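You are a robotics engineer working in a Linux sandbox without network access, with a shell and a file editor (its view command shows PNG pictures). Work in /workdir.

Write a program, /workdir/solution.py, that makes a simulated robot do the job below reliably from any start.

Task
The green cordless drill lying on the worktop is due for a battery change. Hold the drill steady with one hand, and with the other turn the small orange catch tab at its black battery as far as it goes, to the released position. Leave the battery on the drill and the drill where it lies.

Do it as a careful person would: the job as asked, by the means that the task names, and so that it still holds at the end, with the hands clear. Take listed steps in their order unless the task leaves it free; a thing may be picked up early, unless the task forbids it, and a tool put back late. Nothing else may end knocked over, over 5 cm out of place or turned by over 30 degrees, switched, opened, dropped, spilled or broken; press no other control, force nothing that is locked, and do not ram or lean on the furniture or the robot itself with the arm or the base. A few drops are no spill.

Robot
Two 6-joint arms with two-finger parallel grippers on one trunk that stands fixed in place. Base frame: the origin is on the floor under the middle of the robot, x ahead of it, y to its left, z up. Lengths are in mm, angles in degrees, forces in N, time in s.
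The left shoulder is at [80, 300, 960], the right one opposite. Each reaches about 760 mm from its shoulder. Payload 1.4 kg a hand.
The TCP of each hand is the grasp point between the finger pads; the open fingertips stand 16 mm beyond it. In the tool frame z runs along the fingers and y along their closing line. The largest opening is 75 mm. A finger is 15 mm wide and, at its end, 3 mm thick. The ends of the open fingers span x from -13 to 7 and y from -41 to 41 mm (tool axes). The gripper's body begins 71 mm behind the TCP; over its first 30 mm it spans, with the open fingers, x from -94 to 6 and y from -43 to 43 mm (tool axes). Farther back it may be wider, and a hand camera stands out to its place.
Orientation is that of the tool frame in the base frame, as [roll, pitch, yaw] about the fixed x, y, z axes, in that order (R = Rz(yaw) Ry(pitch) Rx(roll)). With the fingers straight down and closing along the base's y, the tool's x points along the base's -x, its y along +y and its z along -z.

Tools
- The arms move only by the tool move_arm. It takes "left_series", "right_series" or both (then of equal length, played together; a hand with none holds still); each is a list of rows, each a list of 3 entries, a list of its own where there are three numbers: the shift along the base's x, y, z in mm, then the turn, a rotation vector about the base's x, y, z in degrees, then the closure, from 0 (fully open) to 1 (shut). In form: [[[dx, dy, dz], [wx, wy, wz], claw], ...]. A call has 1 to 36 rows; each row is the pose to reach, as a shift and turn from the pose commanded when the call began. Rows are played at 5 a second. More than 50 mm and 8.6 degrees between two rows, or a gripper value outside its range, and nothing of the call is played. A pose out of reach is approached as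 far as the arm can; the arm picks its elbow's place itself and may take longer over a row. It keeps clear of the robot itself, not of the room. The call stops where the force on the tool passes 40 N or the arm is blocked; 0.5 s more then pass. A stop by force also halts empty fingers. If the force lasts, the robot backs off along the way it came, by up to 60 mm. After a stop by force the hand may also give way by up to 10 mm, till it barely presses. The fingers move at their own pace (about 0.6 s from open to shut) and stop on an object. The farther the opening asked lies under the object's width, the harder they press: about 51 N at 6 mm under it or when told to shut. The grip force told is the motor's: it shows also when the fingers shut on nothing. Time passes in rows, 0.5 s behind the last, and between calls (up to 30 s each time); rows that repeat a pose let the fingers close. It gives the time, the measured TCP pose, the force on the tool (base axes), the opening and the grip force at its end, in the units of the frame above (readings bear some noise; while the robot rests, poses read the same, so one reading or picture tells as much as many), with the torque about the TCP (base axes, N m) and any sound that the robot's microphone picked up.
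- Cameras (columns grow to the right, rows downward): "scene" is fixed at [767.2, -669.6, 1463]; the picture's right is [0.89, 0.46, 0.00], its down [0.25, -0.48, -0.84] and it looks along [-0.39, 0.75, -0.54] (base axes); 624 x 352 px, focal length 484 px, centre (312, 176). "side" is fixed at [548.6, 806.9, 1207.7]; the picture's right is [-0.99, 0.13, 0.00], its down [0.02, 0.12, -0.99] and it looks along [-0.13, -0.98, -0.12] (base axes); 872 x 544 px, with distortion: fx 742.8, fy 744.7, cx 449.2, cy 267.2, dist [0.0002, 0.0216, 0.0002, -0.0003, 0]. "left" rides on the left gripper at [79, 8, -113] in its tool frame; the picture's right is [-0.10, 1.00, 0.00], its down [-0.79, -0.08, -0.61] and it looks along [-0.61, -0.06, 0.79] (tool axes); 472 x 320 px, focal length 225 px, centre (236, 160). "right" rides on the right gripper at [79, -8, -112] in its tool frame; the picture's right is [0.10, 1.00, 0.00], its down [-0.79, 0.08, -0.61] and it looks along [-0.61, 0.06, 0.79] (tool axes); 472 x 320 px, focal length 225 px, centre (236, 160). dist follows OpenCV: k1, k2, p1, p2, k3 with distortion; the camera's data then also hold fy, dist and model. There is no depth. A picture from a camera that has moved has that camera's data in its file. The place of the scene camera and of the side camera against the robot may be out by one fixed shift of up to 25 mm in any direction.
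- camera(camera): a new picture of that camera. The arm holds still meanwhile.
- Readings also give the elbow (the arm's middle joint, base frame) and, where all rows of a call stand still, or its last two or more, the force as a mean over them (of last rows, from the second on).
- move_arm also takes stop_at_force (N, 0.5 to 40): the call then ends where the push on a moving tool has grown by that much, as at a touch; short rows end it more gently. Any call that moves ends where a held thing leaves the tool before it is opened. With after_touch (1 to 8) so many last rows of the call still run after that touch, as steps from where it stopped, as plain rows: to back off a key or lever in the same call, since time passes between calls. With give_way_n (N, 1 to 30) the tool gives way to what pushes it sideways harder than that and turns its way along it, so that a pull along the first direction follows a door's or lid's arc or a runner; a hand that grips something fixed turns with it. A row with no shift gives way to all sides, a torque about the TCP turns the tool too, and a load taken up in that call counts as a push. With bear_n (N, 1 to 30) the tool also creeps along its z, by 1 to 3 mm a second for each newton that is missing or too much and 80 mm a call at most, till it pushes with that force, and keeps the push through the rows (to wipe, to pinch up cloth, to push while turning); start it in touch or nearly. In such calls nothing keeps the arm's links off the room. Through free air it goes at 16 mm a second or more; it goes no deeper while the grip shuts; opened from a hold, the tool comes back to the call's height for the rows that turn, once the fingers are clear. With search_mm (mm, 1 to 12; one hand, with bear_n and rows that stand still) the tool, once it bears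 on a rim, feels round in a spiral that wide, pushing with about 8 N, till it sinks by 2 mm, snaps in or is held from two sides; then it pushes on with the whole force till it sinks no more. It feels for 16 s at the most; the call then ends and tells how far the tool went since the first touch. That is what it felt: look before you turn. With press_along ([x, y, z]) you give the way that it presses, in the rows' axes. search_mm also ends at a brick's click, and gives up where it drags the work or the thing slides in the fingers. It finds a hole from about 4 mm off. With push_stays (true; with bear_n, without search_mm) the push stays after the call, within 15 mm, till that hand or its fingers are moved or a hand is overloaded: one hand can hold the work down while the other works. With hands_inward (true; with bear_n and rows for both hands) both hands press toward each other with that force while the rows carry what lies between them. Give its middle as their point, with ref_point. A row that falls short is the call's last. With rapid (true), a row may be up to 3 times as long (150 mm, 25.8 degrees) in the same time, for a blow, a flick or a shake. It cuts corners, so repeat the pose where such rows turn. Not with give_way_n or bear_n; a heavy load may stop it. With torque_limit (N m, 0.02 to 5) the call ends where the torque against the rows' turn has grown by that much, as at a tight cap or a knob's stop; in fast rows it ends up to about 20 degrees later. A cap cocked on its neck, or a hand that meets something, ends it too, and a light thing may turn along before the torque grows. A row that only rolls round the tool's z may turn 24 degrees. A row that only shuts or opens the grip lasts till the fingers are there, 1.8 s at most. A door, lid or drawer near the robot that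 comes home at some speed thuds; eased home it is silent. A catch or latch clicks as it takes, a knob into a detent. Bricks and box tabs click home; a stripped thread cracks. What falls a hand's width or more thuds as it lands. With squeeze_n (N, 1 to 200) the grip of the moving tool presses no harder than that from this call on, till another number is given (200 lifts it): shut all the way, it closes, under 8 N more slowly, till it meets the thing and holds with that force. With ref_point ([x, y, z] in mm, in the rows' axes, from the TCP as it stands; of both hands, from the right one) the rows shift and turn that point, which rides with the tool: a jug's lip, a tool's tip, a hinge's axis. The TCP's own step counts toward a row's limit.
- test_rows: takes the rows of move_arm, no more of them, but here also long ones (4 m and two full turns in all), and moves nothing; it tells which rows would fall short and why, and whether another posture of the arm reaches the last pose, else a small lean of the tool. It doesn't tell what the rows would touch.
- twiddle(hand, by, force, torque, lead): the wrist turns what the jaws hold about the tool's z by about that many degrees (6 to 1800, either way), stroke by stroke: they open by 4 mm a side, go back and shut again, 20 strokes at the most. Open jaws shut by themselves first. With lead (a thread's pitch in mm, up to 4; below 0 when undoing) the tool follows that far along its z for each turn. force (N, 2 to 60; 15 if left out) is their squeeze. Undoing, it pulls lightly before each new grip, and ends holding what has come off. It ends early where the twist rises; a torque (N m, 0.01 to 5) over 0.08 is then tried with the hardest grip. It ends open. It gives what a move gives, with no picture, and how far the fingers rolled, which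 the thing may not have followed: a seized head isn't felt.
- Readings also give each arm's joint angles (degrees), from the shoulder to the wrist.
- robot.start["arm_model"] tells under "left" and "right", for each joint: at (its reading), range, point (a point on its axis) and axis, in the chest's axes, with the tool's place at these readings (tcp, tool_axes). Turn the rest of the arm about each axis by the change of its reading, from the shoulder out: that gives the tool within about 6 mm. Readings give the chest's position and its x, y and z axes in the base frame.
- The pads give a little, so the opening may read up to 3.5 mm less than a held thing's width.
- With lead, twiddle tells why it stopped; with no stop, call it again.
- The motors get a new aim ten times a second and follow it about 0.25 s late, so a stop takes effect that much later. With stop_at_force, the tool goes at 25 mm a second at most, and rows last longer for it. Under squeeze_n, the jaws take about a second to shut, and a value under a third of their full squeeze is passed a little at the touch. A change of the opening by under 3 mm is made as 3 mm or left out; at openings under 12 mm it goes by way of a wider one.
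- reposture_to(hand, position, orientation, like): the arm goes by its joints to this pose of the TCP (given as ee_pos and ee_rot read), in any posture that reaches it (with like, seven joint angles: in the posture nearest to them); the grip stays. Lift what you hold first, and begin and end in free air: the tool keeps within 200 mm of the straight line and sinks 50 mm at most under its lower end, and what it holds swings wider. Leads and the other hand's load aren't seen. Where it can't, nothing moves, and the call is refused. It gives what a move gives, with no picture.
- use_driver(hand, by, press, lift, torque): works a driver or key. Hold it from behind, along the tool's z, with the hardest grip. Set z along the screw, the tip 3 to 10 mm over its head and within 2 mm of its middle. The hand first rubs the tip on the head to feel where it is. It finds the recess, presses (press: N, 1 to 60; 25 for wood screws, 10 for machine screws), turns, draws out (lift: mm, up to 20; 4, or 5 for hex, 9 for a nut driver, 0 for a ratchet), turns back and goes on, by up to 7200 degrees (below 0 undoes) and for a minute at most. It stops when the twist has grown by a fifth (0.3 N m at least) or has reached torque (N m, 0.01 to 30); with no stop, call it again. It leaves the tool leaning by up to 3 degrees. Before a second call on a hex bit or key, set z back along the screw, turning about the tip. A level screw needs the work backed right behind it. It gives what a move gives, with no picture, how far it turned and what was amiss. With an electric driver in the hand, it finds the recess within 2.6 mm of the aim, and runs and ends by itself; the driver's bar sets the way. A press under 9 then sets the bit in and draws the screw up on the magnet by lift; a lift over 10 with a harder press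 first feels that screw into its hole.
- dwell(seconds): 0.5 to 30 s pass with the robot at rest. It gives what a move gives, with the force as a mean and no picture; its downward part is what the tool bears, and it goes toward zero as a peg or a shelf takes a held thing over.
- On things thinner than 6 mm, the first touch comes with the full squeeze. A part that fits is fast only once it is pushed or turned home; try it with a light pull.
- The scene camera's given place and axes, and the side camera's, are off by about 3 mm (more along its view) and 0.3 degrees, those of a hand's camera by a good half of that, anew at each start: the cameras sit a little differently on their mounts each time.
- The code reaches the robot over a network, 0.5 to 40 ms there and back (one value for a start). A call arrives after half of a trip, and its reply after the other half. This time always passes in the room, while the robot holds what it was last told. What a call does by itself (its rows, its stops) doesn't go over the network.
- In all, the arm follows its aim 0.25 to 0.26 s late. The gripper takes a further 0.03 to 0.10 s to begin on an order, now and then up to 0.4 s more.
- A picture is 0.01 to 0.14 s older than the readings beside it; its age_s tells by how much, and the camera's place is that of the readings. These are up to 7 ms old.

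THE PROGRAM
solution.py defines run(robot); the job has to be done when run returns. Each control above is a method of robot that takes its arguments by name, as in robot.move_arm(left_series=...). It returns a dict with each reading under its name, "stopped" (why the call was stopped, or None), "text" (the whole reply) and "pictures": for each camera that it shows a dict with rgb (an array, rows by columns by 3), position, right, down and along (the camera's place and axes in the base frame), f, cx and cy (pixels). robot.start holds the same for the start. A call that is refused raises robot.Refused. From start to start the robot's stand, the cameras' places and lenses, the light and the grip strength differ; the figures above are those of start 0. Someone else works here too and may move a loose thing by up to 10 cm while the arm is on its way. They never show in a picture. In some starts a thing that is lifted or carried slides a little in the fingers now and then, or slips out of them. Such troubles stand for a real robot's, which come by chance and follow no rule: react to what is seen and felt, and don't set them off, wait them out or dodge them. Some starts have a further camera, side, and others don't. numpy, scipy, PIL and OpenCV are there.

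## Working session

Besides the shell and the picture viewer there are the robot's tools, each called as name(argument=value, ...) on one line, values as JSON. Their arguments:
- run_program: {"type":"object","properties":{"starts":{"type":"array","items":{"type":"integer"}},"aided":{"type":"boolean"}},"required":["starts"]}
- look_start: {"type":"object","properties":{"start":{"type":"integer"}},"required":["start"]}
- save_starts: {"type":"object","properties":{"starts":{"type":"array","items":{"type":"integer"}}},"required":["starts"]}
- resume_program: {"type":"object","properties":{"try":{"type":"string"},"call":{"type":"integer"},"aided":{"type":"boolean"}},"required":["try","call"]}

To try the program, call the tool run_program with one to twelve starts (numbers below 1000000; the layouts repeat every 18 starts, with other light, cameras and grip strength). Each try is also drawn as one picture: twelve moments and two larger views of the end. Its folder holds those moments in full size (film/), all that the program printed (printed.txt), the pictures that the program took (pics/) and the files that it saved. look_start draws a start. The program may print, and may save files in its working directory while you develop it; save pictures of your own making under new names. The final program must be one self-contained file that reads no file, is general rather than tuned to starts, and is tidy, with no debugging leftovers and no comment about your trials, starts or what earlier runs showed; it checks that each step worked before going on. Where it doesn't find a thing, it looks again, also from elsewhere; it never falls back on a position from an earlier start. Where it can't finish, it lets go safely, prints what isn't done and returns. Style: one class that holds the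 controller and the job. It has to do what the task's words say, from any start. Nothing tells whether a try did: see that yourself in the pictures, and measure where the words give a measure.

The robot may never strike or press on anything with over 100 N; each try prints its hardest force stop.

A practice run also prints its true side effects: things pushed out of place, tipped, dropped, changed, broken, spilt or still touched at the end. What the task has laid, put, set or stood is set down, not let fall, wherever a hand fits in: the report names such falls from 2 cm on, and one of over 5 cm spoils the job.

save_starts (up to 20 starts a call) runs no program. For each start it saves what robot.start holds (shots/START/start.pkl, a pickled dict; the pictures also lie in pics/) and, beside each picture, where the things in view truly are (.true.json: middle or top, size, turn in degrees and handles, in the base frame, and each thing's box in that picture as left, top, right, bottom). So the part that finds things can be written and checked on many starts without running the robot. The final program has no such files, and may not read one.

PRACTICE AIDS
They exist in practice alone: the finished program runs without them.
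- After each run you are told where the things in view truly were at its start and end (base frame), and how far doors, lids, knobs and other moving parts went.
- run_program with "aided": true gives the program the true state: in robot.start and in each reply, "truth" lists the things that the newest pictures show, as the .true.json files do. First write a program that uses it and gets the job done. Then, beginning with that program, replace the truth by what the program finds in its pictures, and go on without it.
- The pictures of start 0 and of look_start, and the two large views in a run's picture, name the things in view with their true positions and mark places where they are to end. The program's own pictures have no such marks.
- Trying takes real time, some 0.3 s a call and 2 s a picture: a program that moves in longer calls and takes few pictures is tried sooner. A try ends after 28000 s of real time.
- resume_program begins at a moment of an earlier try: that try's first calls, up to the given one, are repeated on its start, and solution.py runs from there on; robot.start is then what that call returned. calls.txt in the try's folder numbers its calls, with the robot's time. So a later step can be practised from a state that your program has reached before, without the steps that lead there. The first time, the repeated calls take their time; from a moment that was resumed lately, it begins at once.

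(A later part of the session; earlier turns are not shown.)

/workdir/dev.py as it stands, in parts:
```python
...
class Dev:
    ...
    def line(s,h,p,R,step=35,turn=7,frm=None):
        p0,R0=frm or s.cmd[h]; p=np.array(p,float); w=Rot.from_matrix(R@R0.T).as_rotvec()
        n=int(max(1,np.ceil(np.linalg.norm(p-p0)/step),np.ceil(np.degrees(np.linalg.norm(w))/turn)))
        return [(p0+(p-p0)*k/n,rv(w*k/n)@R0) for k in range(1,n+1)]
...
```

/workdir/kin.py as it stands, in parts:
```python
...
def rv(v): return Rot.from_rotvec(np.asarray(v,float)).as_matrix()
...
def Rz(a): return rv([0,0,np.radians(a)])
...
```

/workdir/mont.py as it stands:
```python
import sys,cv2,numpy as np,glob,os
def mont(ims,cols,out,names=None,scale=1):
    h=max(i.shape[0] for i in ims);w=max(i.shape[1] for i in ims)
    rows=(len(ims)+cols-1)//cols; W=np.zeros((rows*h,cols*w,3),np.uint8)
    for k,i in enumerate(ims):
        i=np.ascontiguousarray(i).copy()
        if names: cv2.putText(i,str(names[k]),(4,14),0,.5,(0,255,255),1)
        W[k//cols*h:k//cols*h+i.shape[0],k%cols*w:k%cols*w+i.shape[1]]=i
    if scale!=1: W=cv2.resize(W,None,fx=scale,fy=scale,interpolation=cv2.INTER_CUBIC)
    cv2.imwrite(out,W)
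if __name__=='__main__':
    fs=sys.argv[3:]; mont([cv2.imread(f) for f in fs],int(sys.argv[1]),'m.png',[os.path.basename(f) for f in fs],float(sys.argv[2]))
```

View /workdir/m.png

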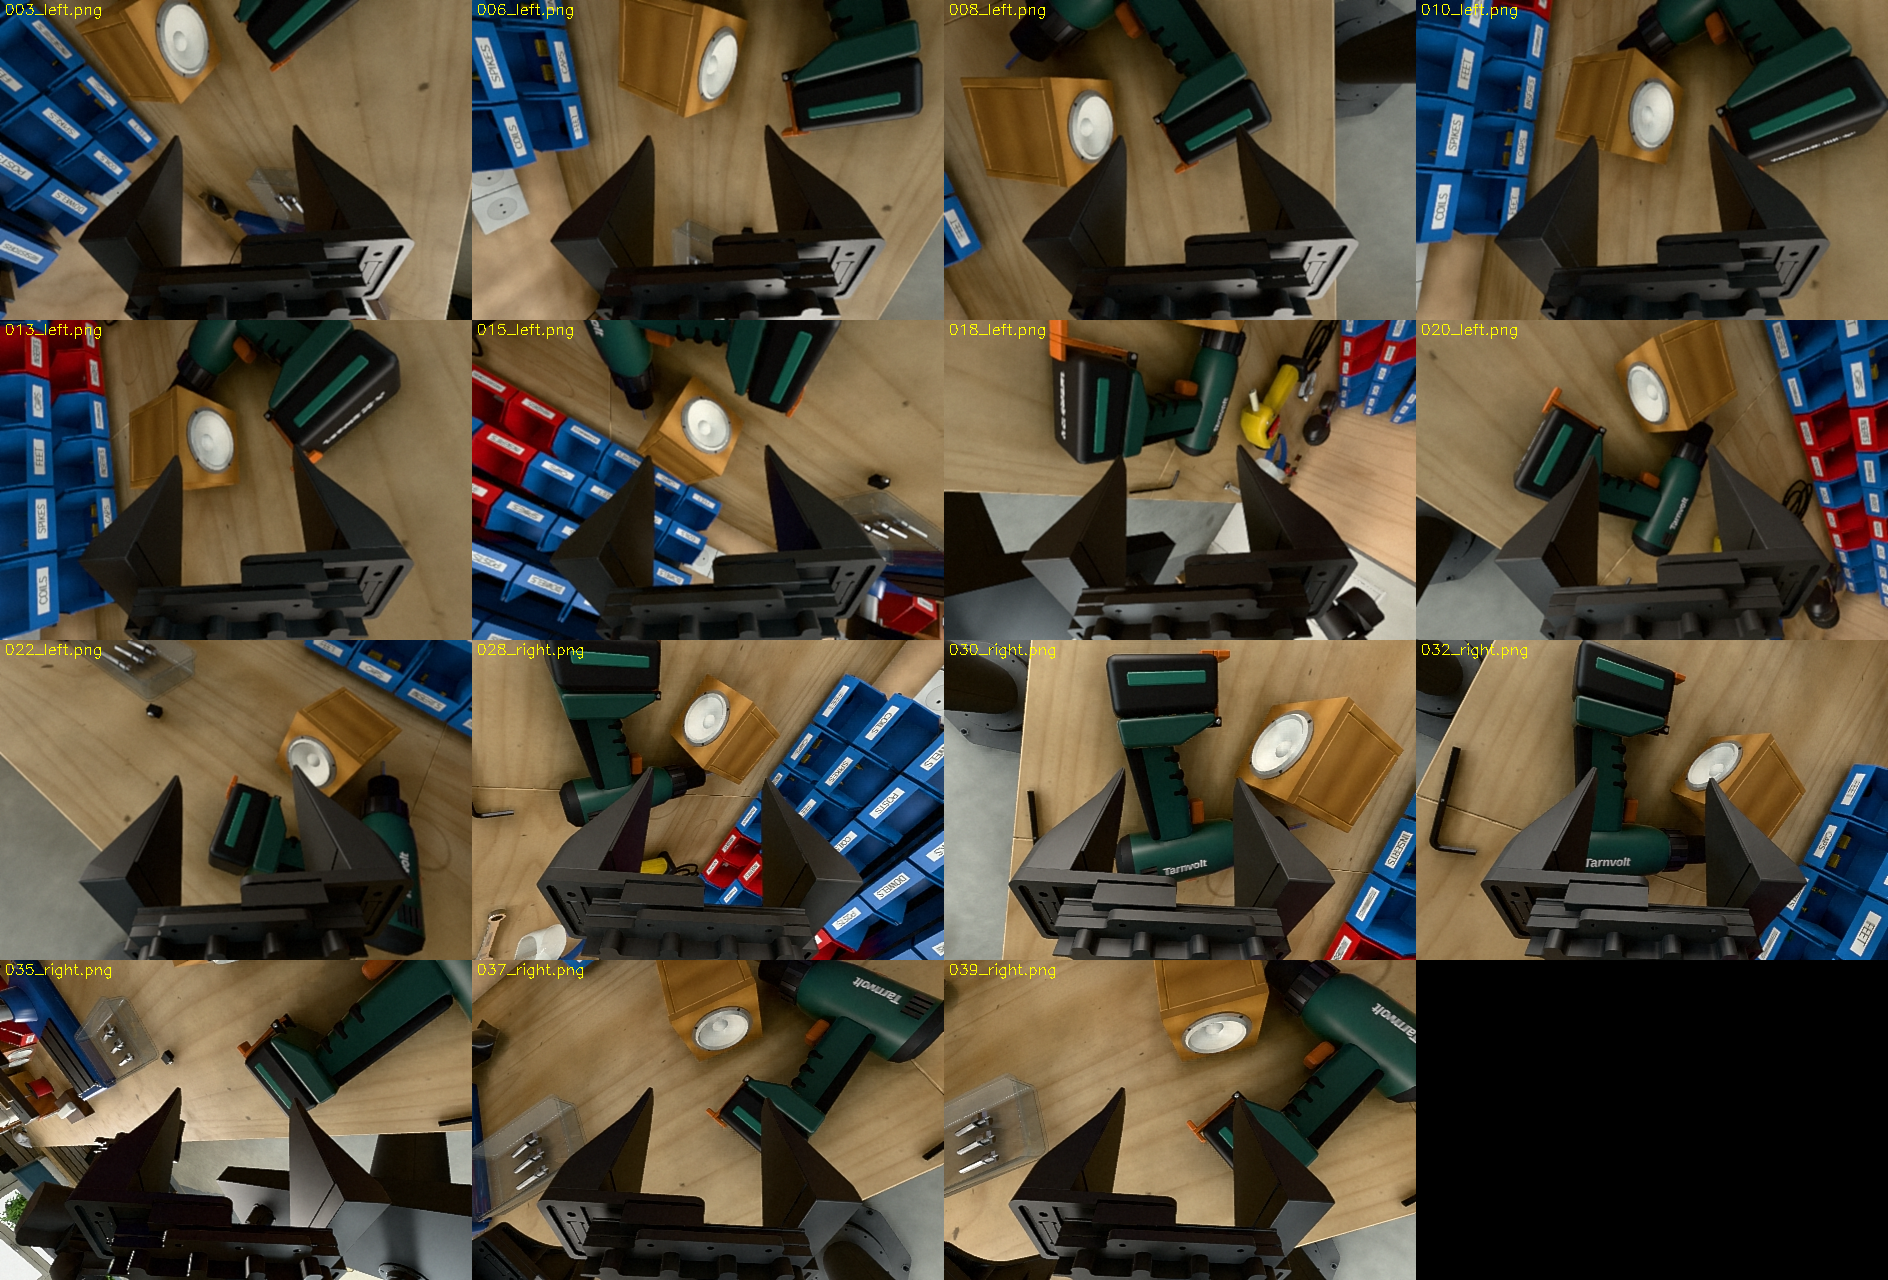

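```bash
cd /workdir; cat > zoom.py <<'E'
import sys,cv2,numpy as np
from mont import mont
def zoom(f,x,y,w=120,h=100,k=6,gamma=.7):
    im=cv2.imread(f) if isinstance(f,str) else f
    M=np.array([[k,0,-k*x],[0,k,-k*y]],float)
    z=cv2.warpAffine(im,M,(w*k,h*k),flags=cv2.INTER_CUBIC); z=(255*(z/255.)**gamma).astype(np.uint8)
    for a in range((x+9)//10*10,x+w,10):
        cv2.line(z,((a-x)*k,0),((a-x)*k,8),(255,255,0),1)
        if a%20==0: cv2.putText(z,str(a),((a-x)*k-10,30),0,.4,(255,255,0),1)
    for a in range((y+9)//10*10,y+h,10):
        cv2.line(z,(0,(a-y)*k),(8,(a-y)*k),(255,255,0),1)
        if a%20==0: cv2.putText(z,str(a),(10,(a-y)*k+4),0,.4,(255,255,0),1)
    return z
E
python3 -c "
from zoom import *
P='runs/002_start2/pics/'
L=[('006_left',290,50),('008_left',190,90),('018_left',90,0),('020_left',95,50),('030_right',200,0),('039_right',230,110),('037_right',220,100),('013_left',240,60),('035_right',220,35)]
mont([zoom(P+n+'.png',x,y,110,90) for n,x,y in L],3,'m.png',[l[0] for l in L])
"; cat runs/002_start2/pics/006_left.json
```

```text
{"position": [465.0, 9.1, 1177.6], "right": [-0.8755, -0.0137, -0.483], "down": [-0.2147, 0.9065, 0.3635], "along": [0.4329, 0.422, -0.7966], "f": 224.6, "cx": 236.0, "cy": 160.0, "age_s": 0.031}
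```

View /workdir/m.png

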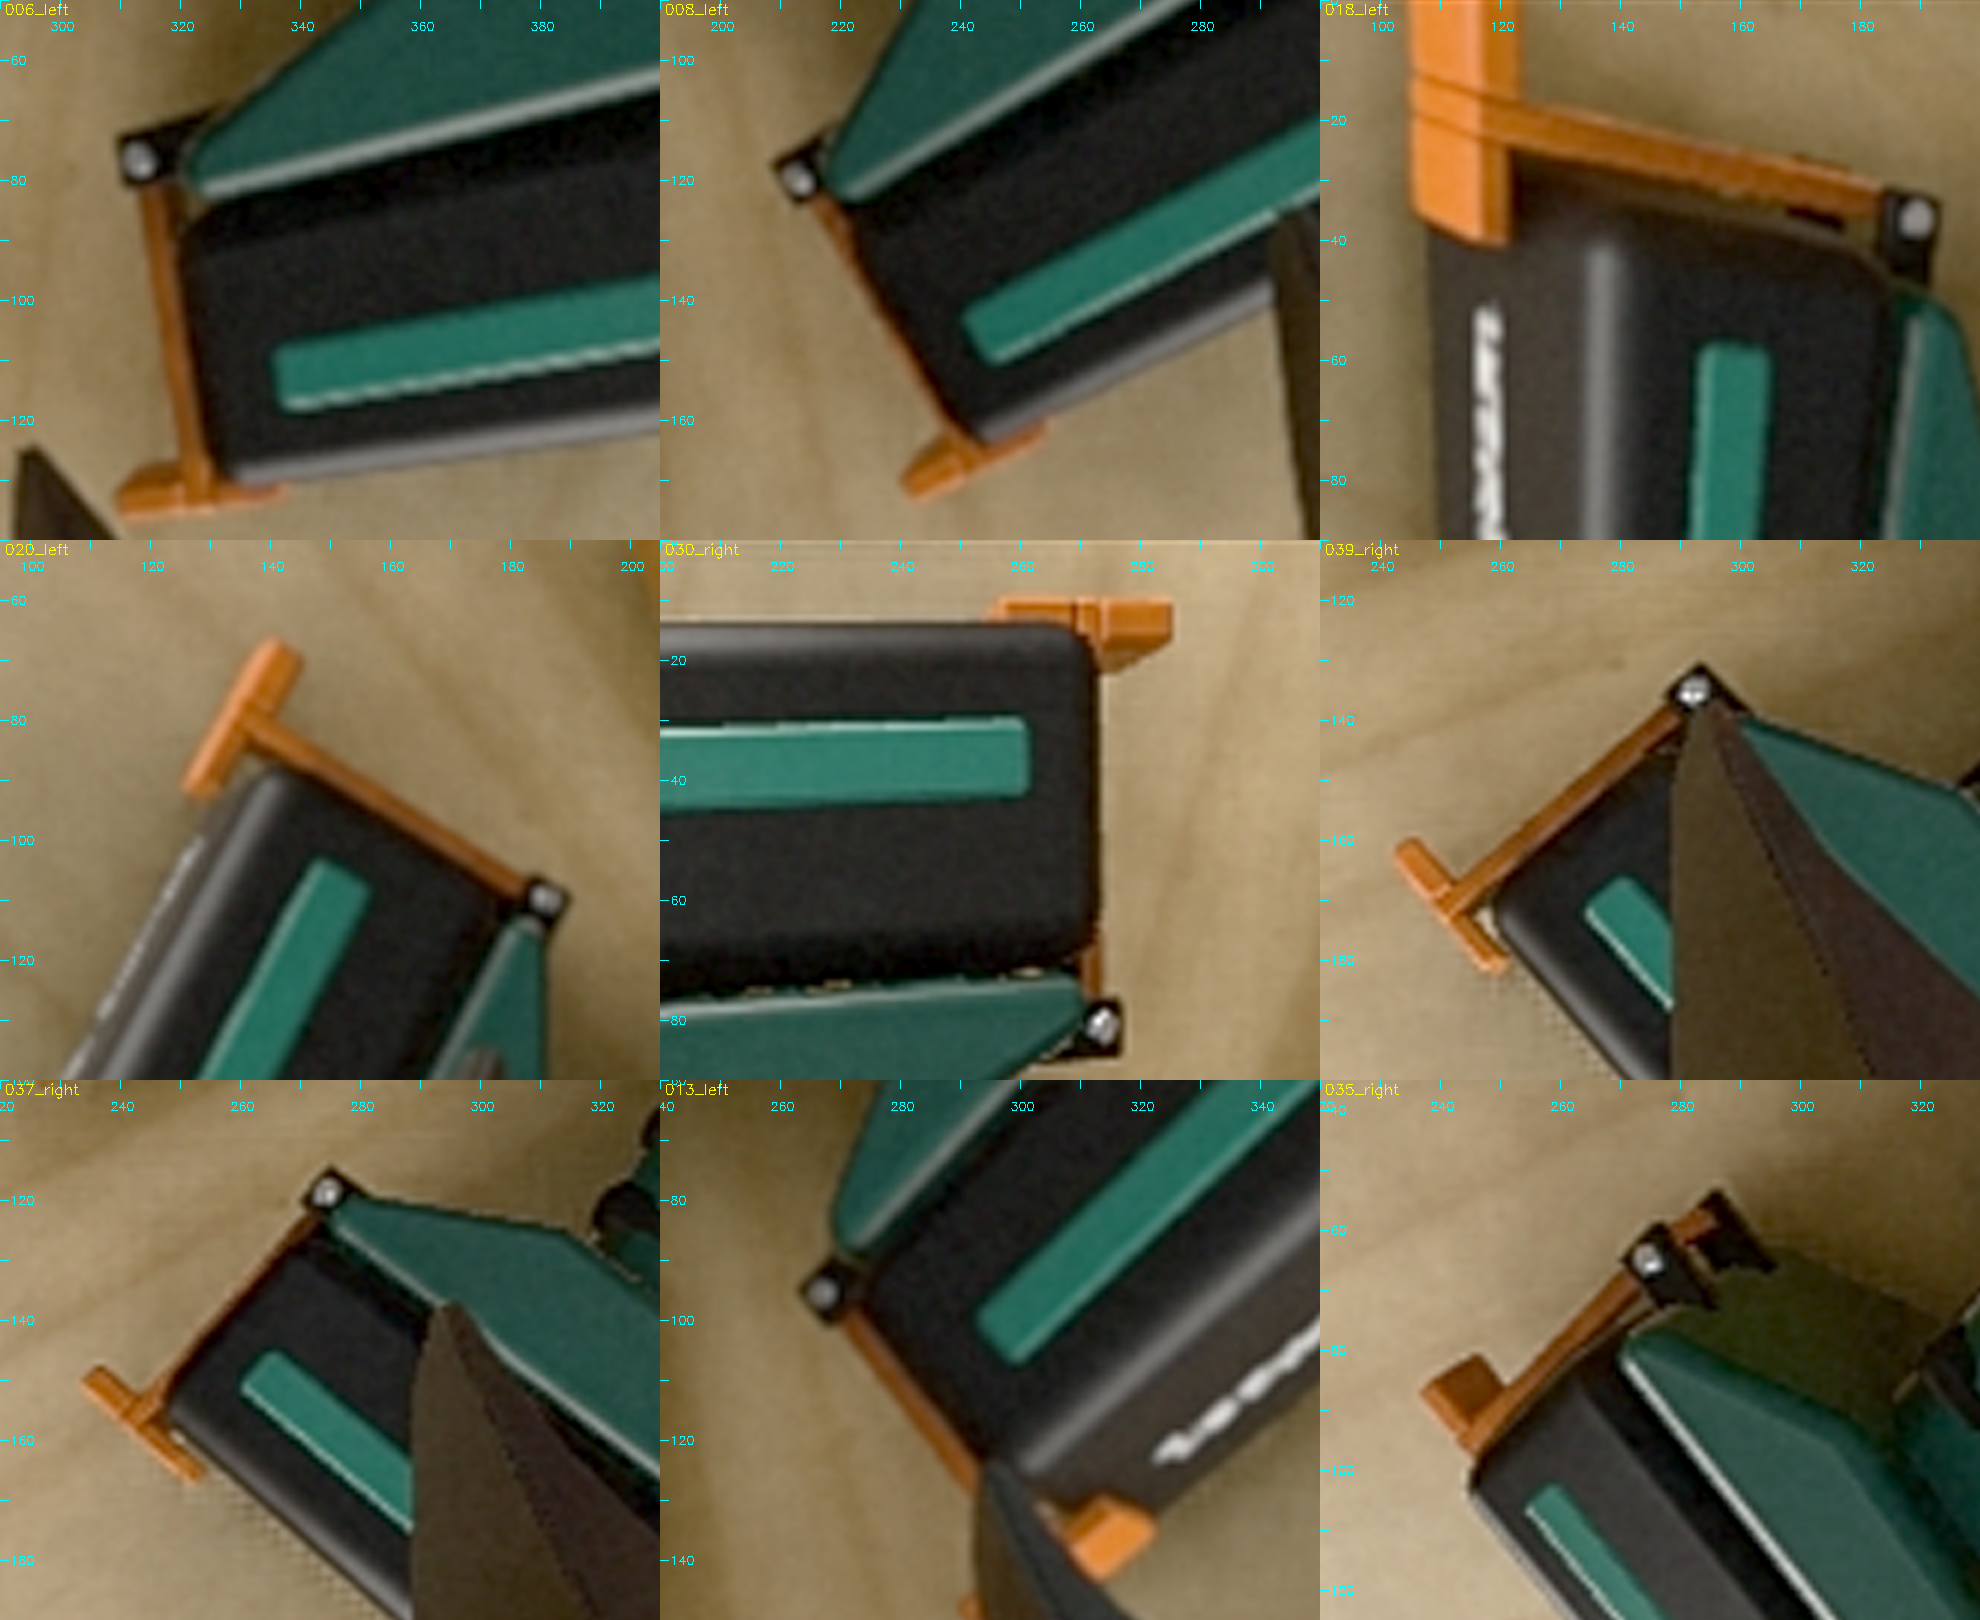

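```bash
cd /workdir; python3 -c "
from zoom import *
P='runs/002_start2/pics/'
for j,L in enumerate([[('006_left',140,0),('008_left',10,0),('010_left',140,0),('020_left',80,0)],[('030_right',140,0),('032_right',140,0),('037_right',160,0),('039_right',150,0)]]):
  mont([zoom(P+n+'.png',x,y,330,250,3) for n,x,y in L],2,f'm{j}.png',[l[0] for l in L])
"
```

```text
(no output)
```

View /workdir/m0.png

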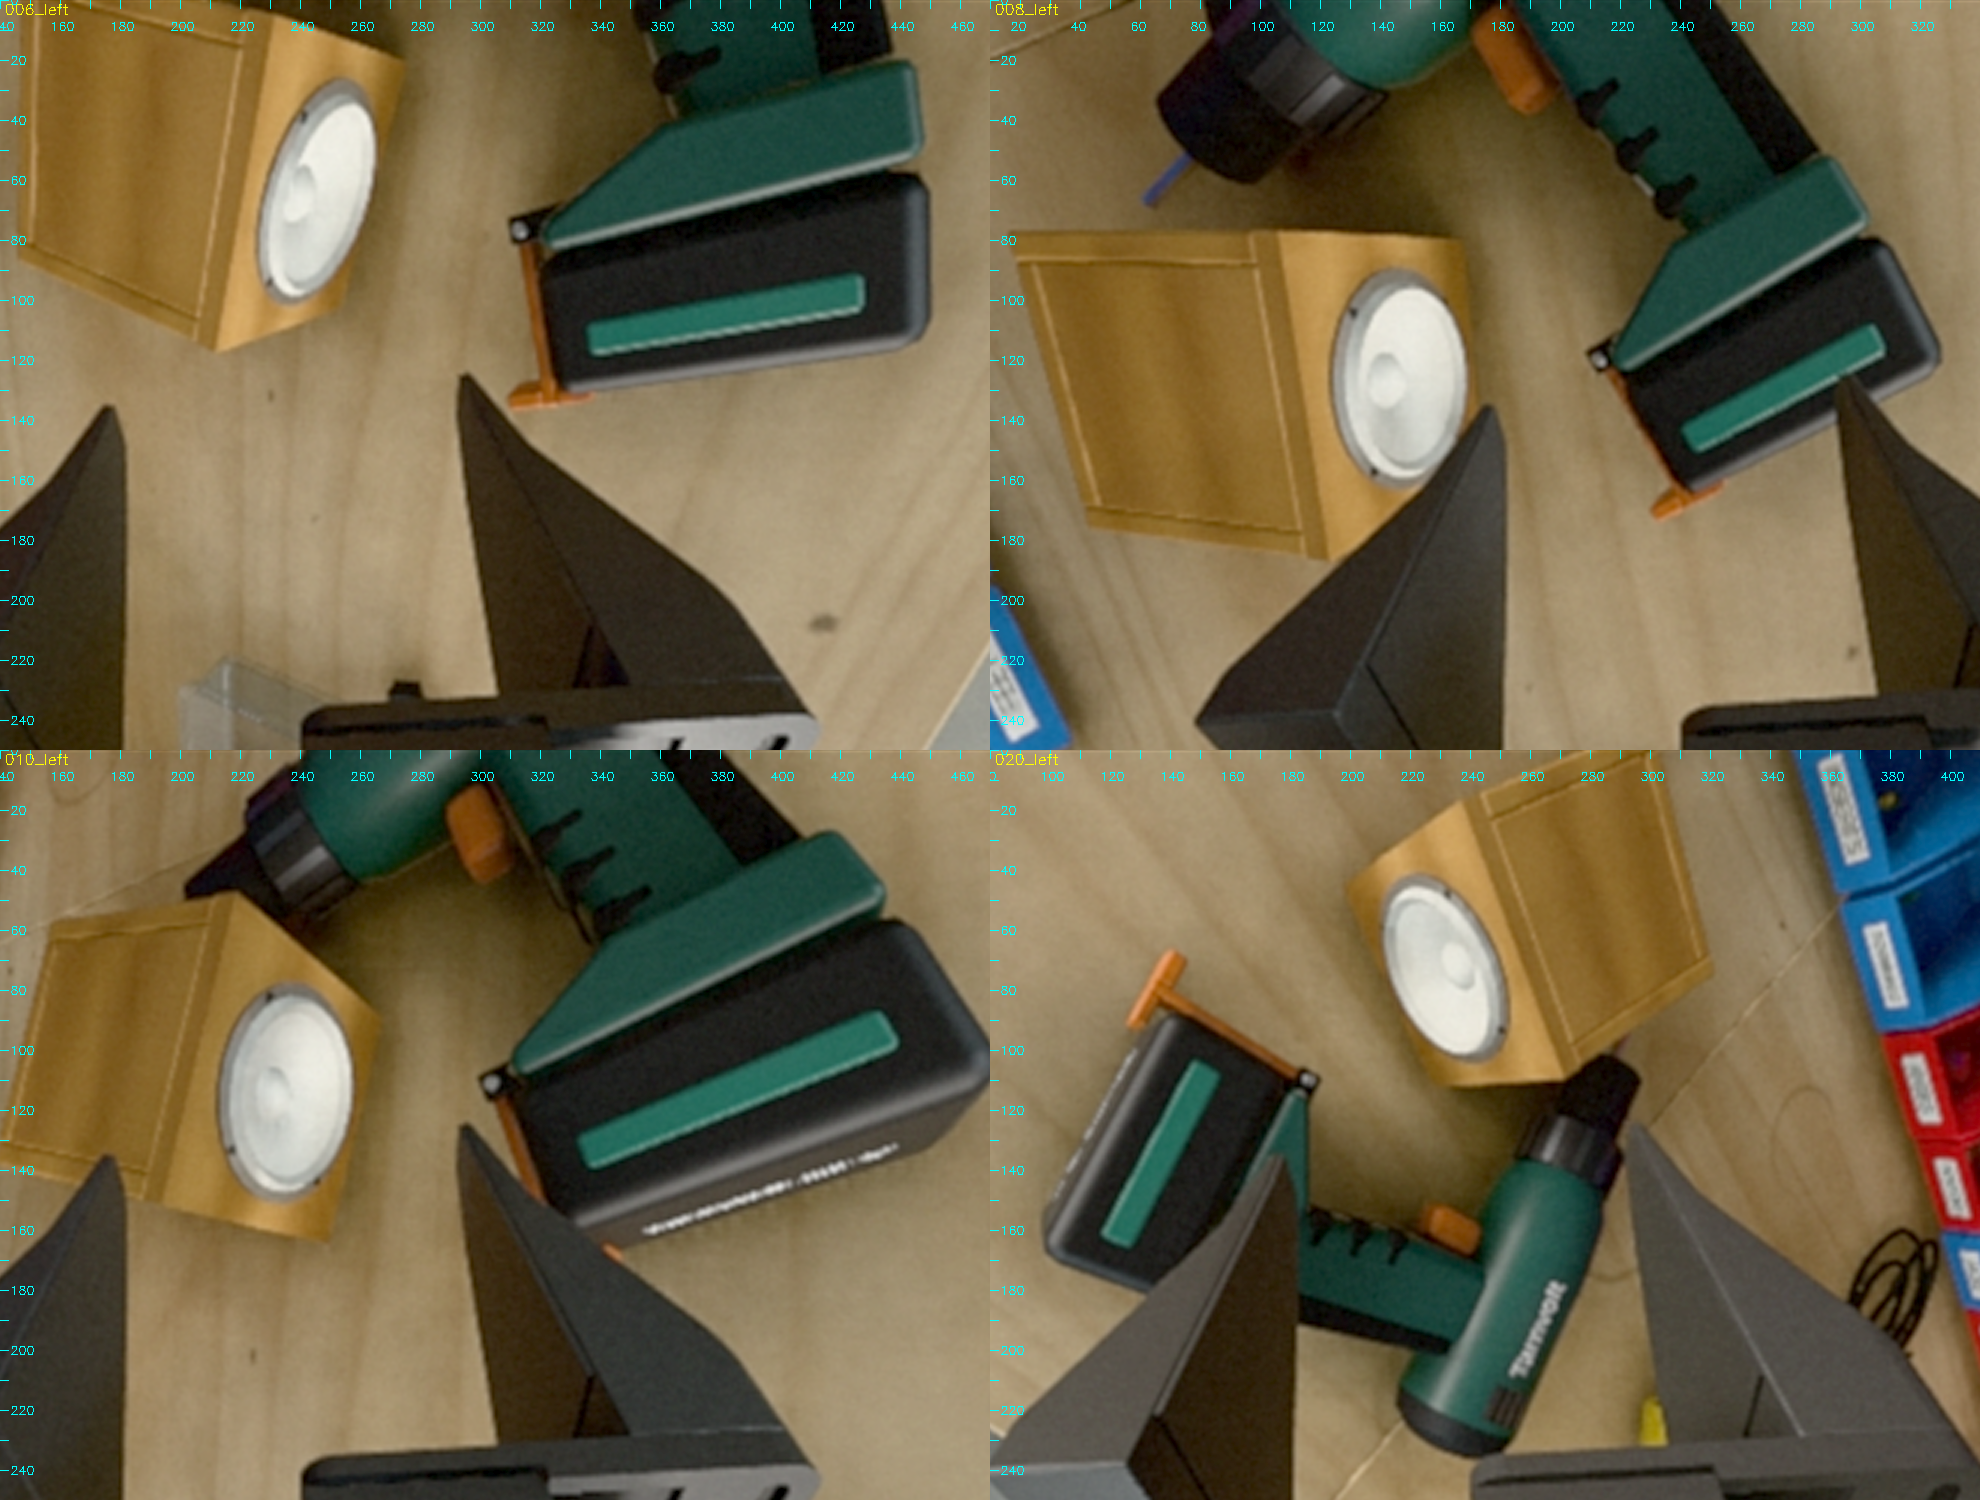

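View /workdir/m1.png

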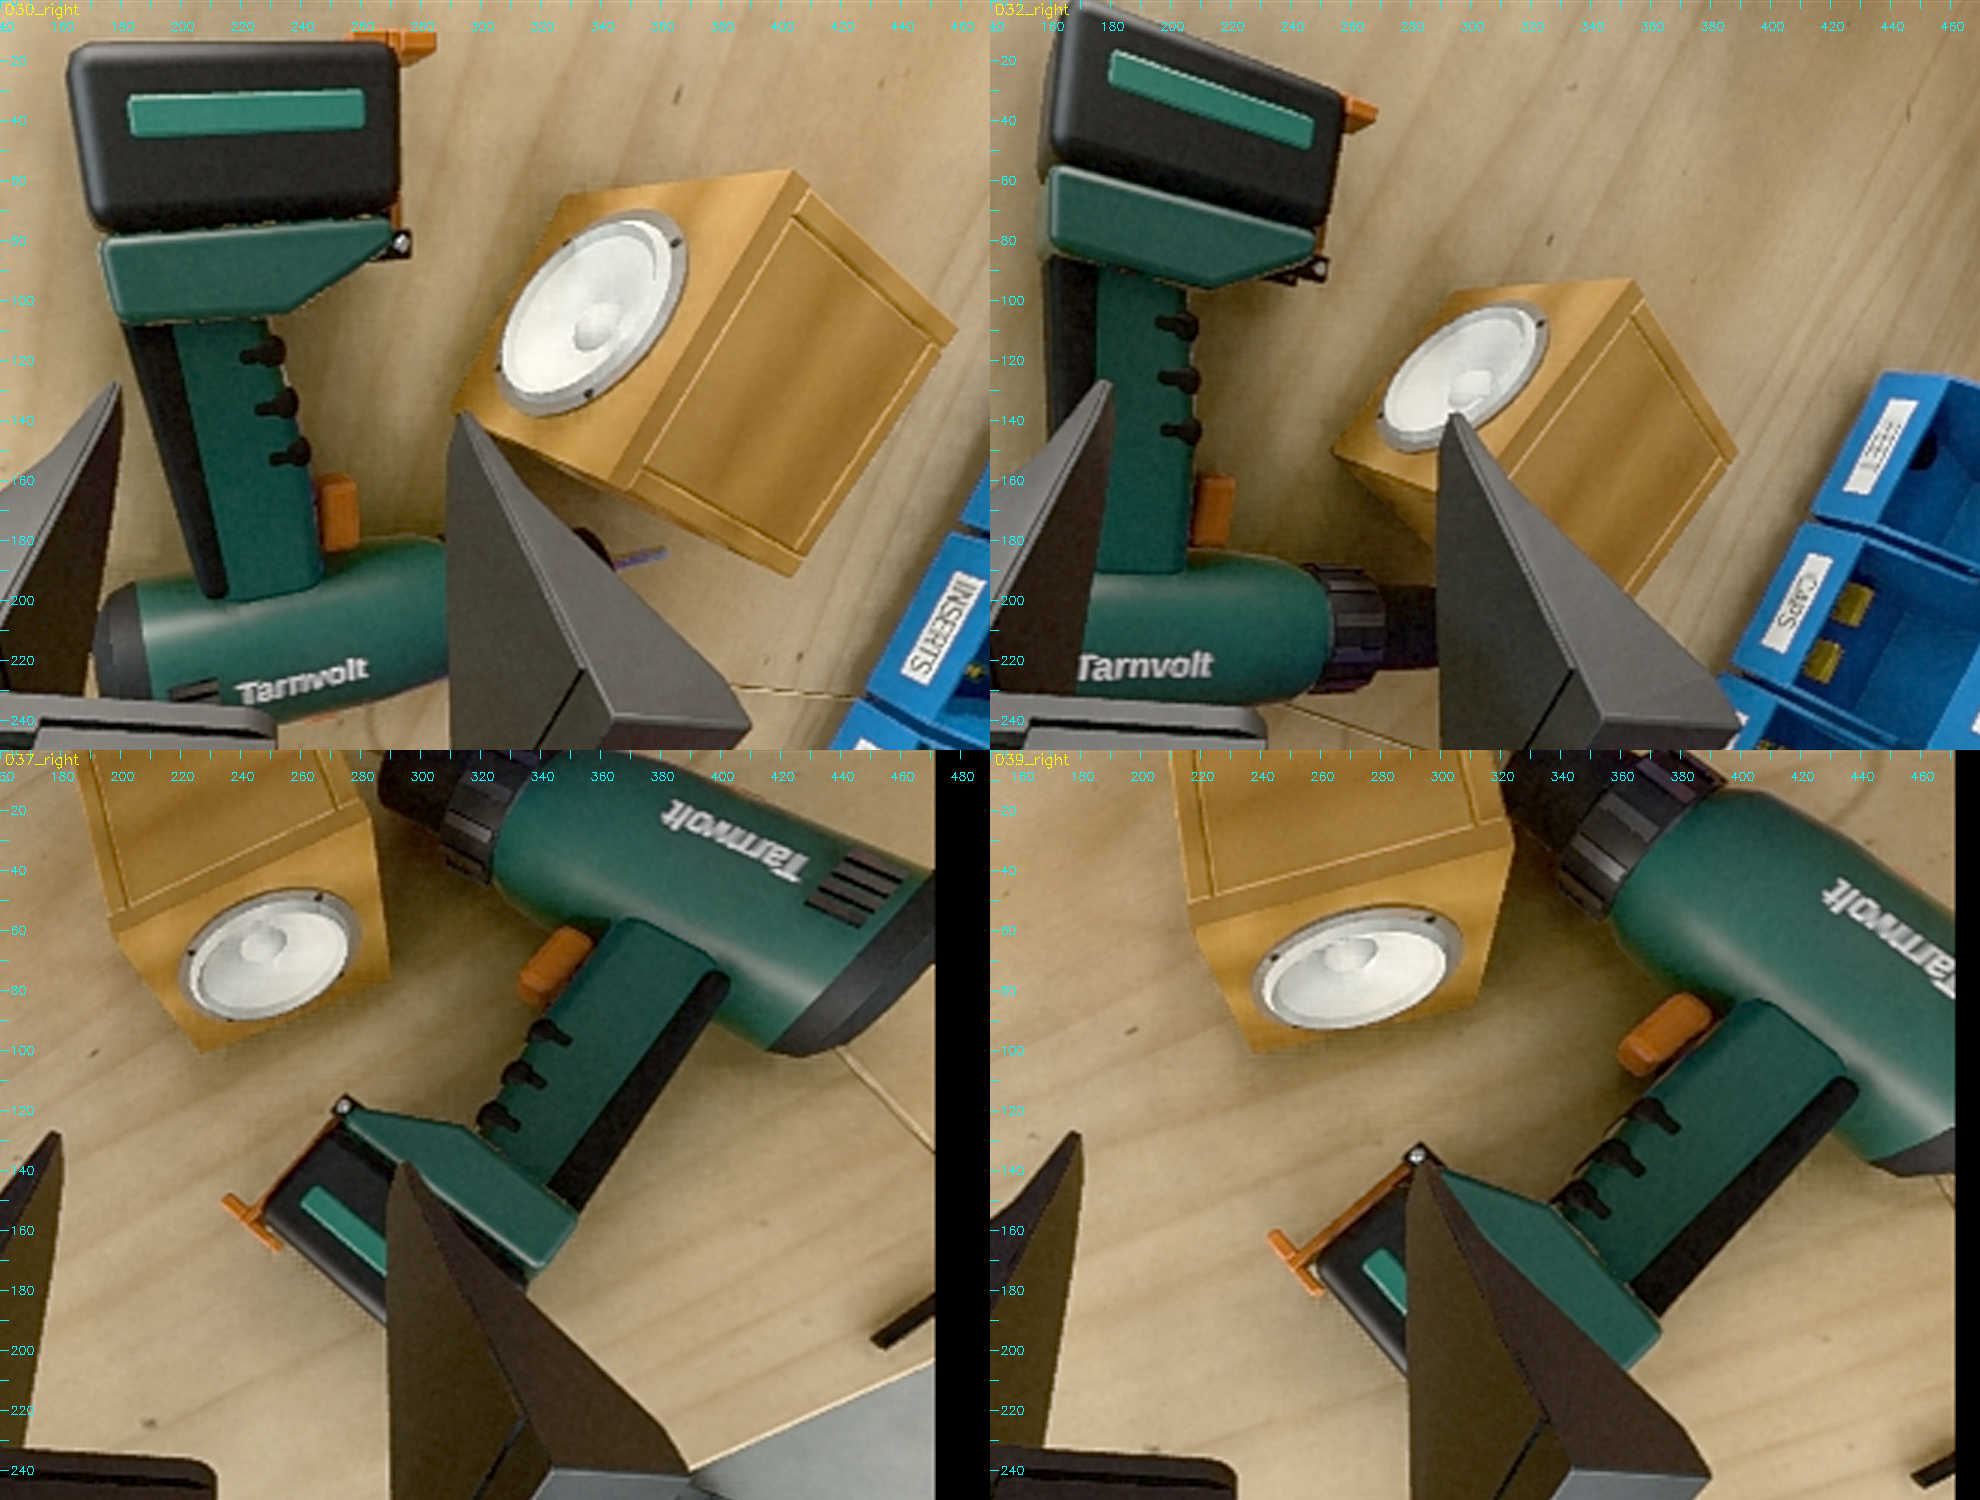

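```bash
cd /workdir; cat > ba.py <<'E'
import json,numpy as np,pickle
from scipy.optimize import least_squares
from kin import *
np.set_printoptions(precision=1,suppress=True,linewidth=200)
O={'006_left':(140,0,0,dict(pin=(521,229),sFi=(586,325),sFo=(590,357),sRi=(863,273),sRo=(865,309),A=(214,352),D=(17,257),E=(341,307),F=(404,60),sc1=(303,116),sc2=(270,281),tab=(508,407),hook=(590,398),k1=(720,58))),
'008_left':(10,990,0,dict(pin=(1600,358),sFi=(1680,430),sFo=(1696,454),sRi=(1873,322),sRo=(1887,353),A=(1327,561),B=(1277,231),C=(1012,232),D=(1088,526),F=(1463,238),sc1=(1353,312),sc2=(1374,471),tab=(1657,520),hook=(1724,487),k1=(1692,176),k2=(1654,128),k3=(1614,82),bit=(1148,203))),
'010_left':(140,0,750,dict(pin=(492,1083),sFi=(576,1136),sFo=(589,1170),sRi=(882,1009),sRo=(900,1044),A=(160,1204),B=(236,892),C=(50,921),E=(329,1241),F=(380,1018),sc1=(269,996),sc2=(231,1151),k1=(648,890),k2=(612,850),k3=(579,814))),
'020_left':(80,990,750,dict(pin=(1306,1079),sFi=(1219,1072),sFo=(1193,1058),sRi=(1129,1249),sRo=(1101,1237),A=(1463,797),B=(1565,1080),C=(1714,971),E=(1345,886),F=(1431,1085),sc1=(1501,1029),sc2=(1448,891),tab=(1168,948),hook=(1126,1022),k1=(1316,1242),k2=(1356,1254),k3=(1395,1263))),
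'030_right':(140,0,0,dict(pin=(401,243),sFi=(365,127),sFo=(363,89),sRi=(131,137),sRo=(128,94),A=(793,169),B=(607,483),C=(791,577),D=(959,330),E=(563,196),sc1=(588,394),sc2=(676,243),tab=(436,31),hook=(347,31),k1=(240,357),k2=(255,409),k3=(270,459),bit=(667,553))),
'032_right':(140,990,0,dict(pin=(1319,268),sFi=(1310,150),sFo=(1314,117),sRi=(1109,82),sRo=(1113,49),A=(1632,277),D=(1739,455),E=(1452,291),F=(1333,452),sc2=(1541,324),tab=(1378,107),k1=(1156,322),k2=(1158,377),k3=(1161,430))),
'037_right':(160,0,750,dict(pin=(344,1106),sFi=(317,1184),sFo=(300,1201),A=(113,939),B=(369,824),E=(203,1053),F=(391,979),sc1=(318,898),sc2=(191,952),tab=(221,1199),hook=(274,1252),k1=(517,1126),k2=(545,1084),k3=(571,1042))),
'039_right':(150,990,750,dict(pin=(1418,1155),sFi=(1381,1247),sFo=(1361,1266),A=(1192,928),B=(1513,847),E=(1254,1053),F=(1478,1004),sc1=(1430,918),sc2=(1274,957),tab=(1267,1239),hook=(1314,1298),k1=(1609,1215),k2=(1643,1171),k3=(1678,1128)))}
cams={n:json.load(open(f'runs/002_start2/pics/{n}.json')) for n in O}
names=sorted({k for o in O.values() for k in o[3]})
def cam(n,d):
    c=cams[n];R=np.array([c['right'],c['down'],c['along']]).T; R=Rot.from_matrix(R).as_matrix()
    return np.array(c['position'])+d[:3],rv(np.radians(d[3:]))@R
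def res(x):
    X=dict(zip(names,x[:3*len(names)].reshape(-1,3)));D=x[3*len(names):].reshape(-1,6);r=[]
    for (n,(x0,ox,oy,pts)),d in zip(O.items(),D):
        p,R=cam(n,d)
        for k,(a,b) in pts.items():
            c=R.T@(X[k]-p); r+=list((np.array([236,160])+224.6*c[:2]/c[2]-[(a-ox)/3+x0+.5,(b-oy)/3+.5])/.5)
        r+=list(d[:3]/10)+list(d[3:]/4)
    r+=[(X['pin'][0]-509)*3,(X['pin'][1]-22)*3,(X['E'][2]-920)*2,(X['F'][2]-920)*2]
    r+=[(X[k][2]-976.3)*2 for k in('sFi','sFo','sRi','sRo')]+[(X[k][2]-X['A'][2])*2 for k in 'BCD']
    r+=[(np.degrees(np.arctan2(*(X['sF'+k]-X['sR'+k])[1::-1]))-20)*3 for k in 'io']
    return np.array(r)
x0=np.r_[np.tile([500.,30,960],len(names))+np.random.rand(3*len(names)),np.zeros(6*len(O))]
for k in 'io': x0[3*names.index('sF'+k)]+=40
s=least_squares(res,x0,loss='soft_l1');print(np.sqrt(np.mean(s.fun**2))*.5)
X=dict(zip(names,s.x[:3*len(names)].reshape(-1,3)));D=s.x[3*len(names):].reshape(-1,6)
for k in names: print(k,X[k],Rz(20).T@(X[k]-[509,22,948]))
for n,d in zip(O,D): print(n,d)
pickle.dump({n:cam(n,d) for n,d in zip(O,D)},open('ba.pkl','wb'))
E
python3 ba.py
```

```text
0.3980638895330977
A [ 584.9   60.8 1008.2] [84.6 10.5 60.2]
B [ 565.8  -25.4 1008.4] [ 37.2 -64.   60.4]
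C [ 649.8  -42.6 1008.1] [ 110.2 -108.9   60.1]
D [ 668.3   40.7 1008.2] [156.1 -36.9  60.2]
E [583.   60.  920.1] [ 82.6  10.4 -27.9]
F [565.2 -26.  920. ] [ 36.4 -64.4 -28. ]
bit [664.8 -58.1 950.2] [ 119.  -128.5    2.2]
hook [479.3  70.3 952.1] [-11.4  55.6   4.1]
k1 [470.2 -20.6 964.9] [-51.1 -26.8  16.9]
k2 [478.4 -34.8 964.2] [-48.2 -43.   16.2]
k3 [486.6 -48.6 964.2] [-45.1 -58.7  16.2]
pin [509.   22.  960.7] [ 0.  -0.  12.7]
sFi [484.3  43.9 976.1] [-15.7  29.   28.1]
sFo [481.3  51.8 976.2] [-15.8  37.5  28.2]
sRi [429.7  24.1 976.3] [-73.8  29.2  28.3]
sRo [427.2  32.  976.6] [-73.4  37.4  28.6]
sc1 [568.2  -5.  987.6] [ 46.4 -45.6  39.6]
sc2 [578.5  41.3 987.2] [71.9 -5.7 39.2]
tab [503.4  77.9 955.7] [13.8 54.5  7.7]
006_left [ 2.6 -3.7 -0.2 -0.2 -0.2  1.5]
008_left [-0.2 -4.4 -4.   0.7 -0.9  1.3]
010_left [ 2.  -5.3 -0.5 -0.1  0.8  1.2]
020_left [-5.7  0.2 -3.3 -1.3 -1.3  1. ]
030_right [-13.3   7.2  -0.3  -0.4  -2.9   2. ]
032_right [-14.6   4.5  -3.8  -0.4  -3.2   1.9]
037_right [-8.7  7.7  7.  -0.2 -1.2  0.6]
039_right [-11.    9.    4.6   0.   -1.8   1.2]
```

```bash
cd /workdir; cat > rect.py <<'E'
import pickle,cv2,numpy as np,sys
from kin import *
from mont import mont
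C=pickle.load(open('ba.pkl','rb'))
def rect(n,w,k=4,u0=-110,u1=130,v0=-170,v1=70):
    p,R=C[n]; im=cv2.imread(f'runs/002_start2/pics/{n}.png')
    U,V=np.meshgrid(np.arange(u0,u1,1/k),np.arange(v1,v0,-1/k))
    X=np.stack([U,V,U*0+w],-1)@Rz(20).T+[509,22,948]; c=(X-p)@R
    z=cv2.remap(im,(235.5+224.6*c[...,0]/c[...,2]).astype('f4'),(159.5+224.6*c[...,1]/c[...,2]).astype('f4'),cv2.INTER_CUBIC)
    z=(255*(z/255.)**.6).astype(np.uint8); o=z.copy()
    for a in range(u0,u1,10):
        cv2.line(o,((a-u0)*k,0),((a-u0)*k,9999),(255,255,0),1)
    for a in range(v1,v0,-10):
        cv2.line(o,(0,(v1-a)*k),(9999,(v1-a)*k),(255,255,0),1)
    z=cv2.addWeighted(z,.8,o,.2,0)
    for a in range(u0,u1,20): cv2.putText(z,str(a),((a-u0)*k-10,30),0,.4,(255,255,0),1)
    for a in range(v1,v0,-20): cv2.putText(z,str(a),(2,(v1-a)*k+4),0,.4,(255,255,0),1)
    return z
if __name__=='__main__':
    L=[('030_right',24),('020_left',0),('037_right',0),('008_left',16)]
    mont([rect(*l) for l in L],2,'m.png',L)
E
python3 rect.py
```

```text
(no output)
```

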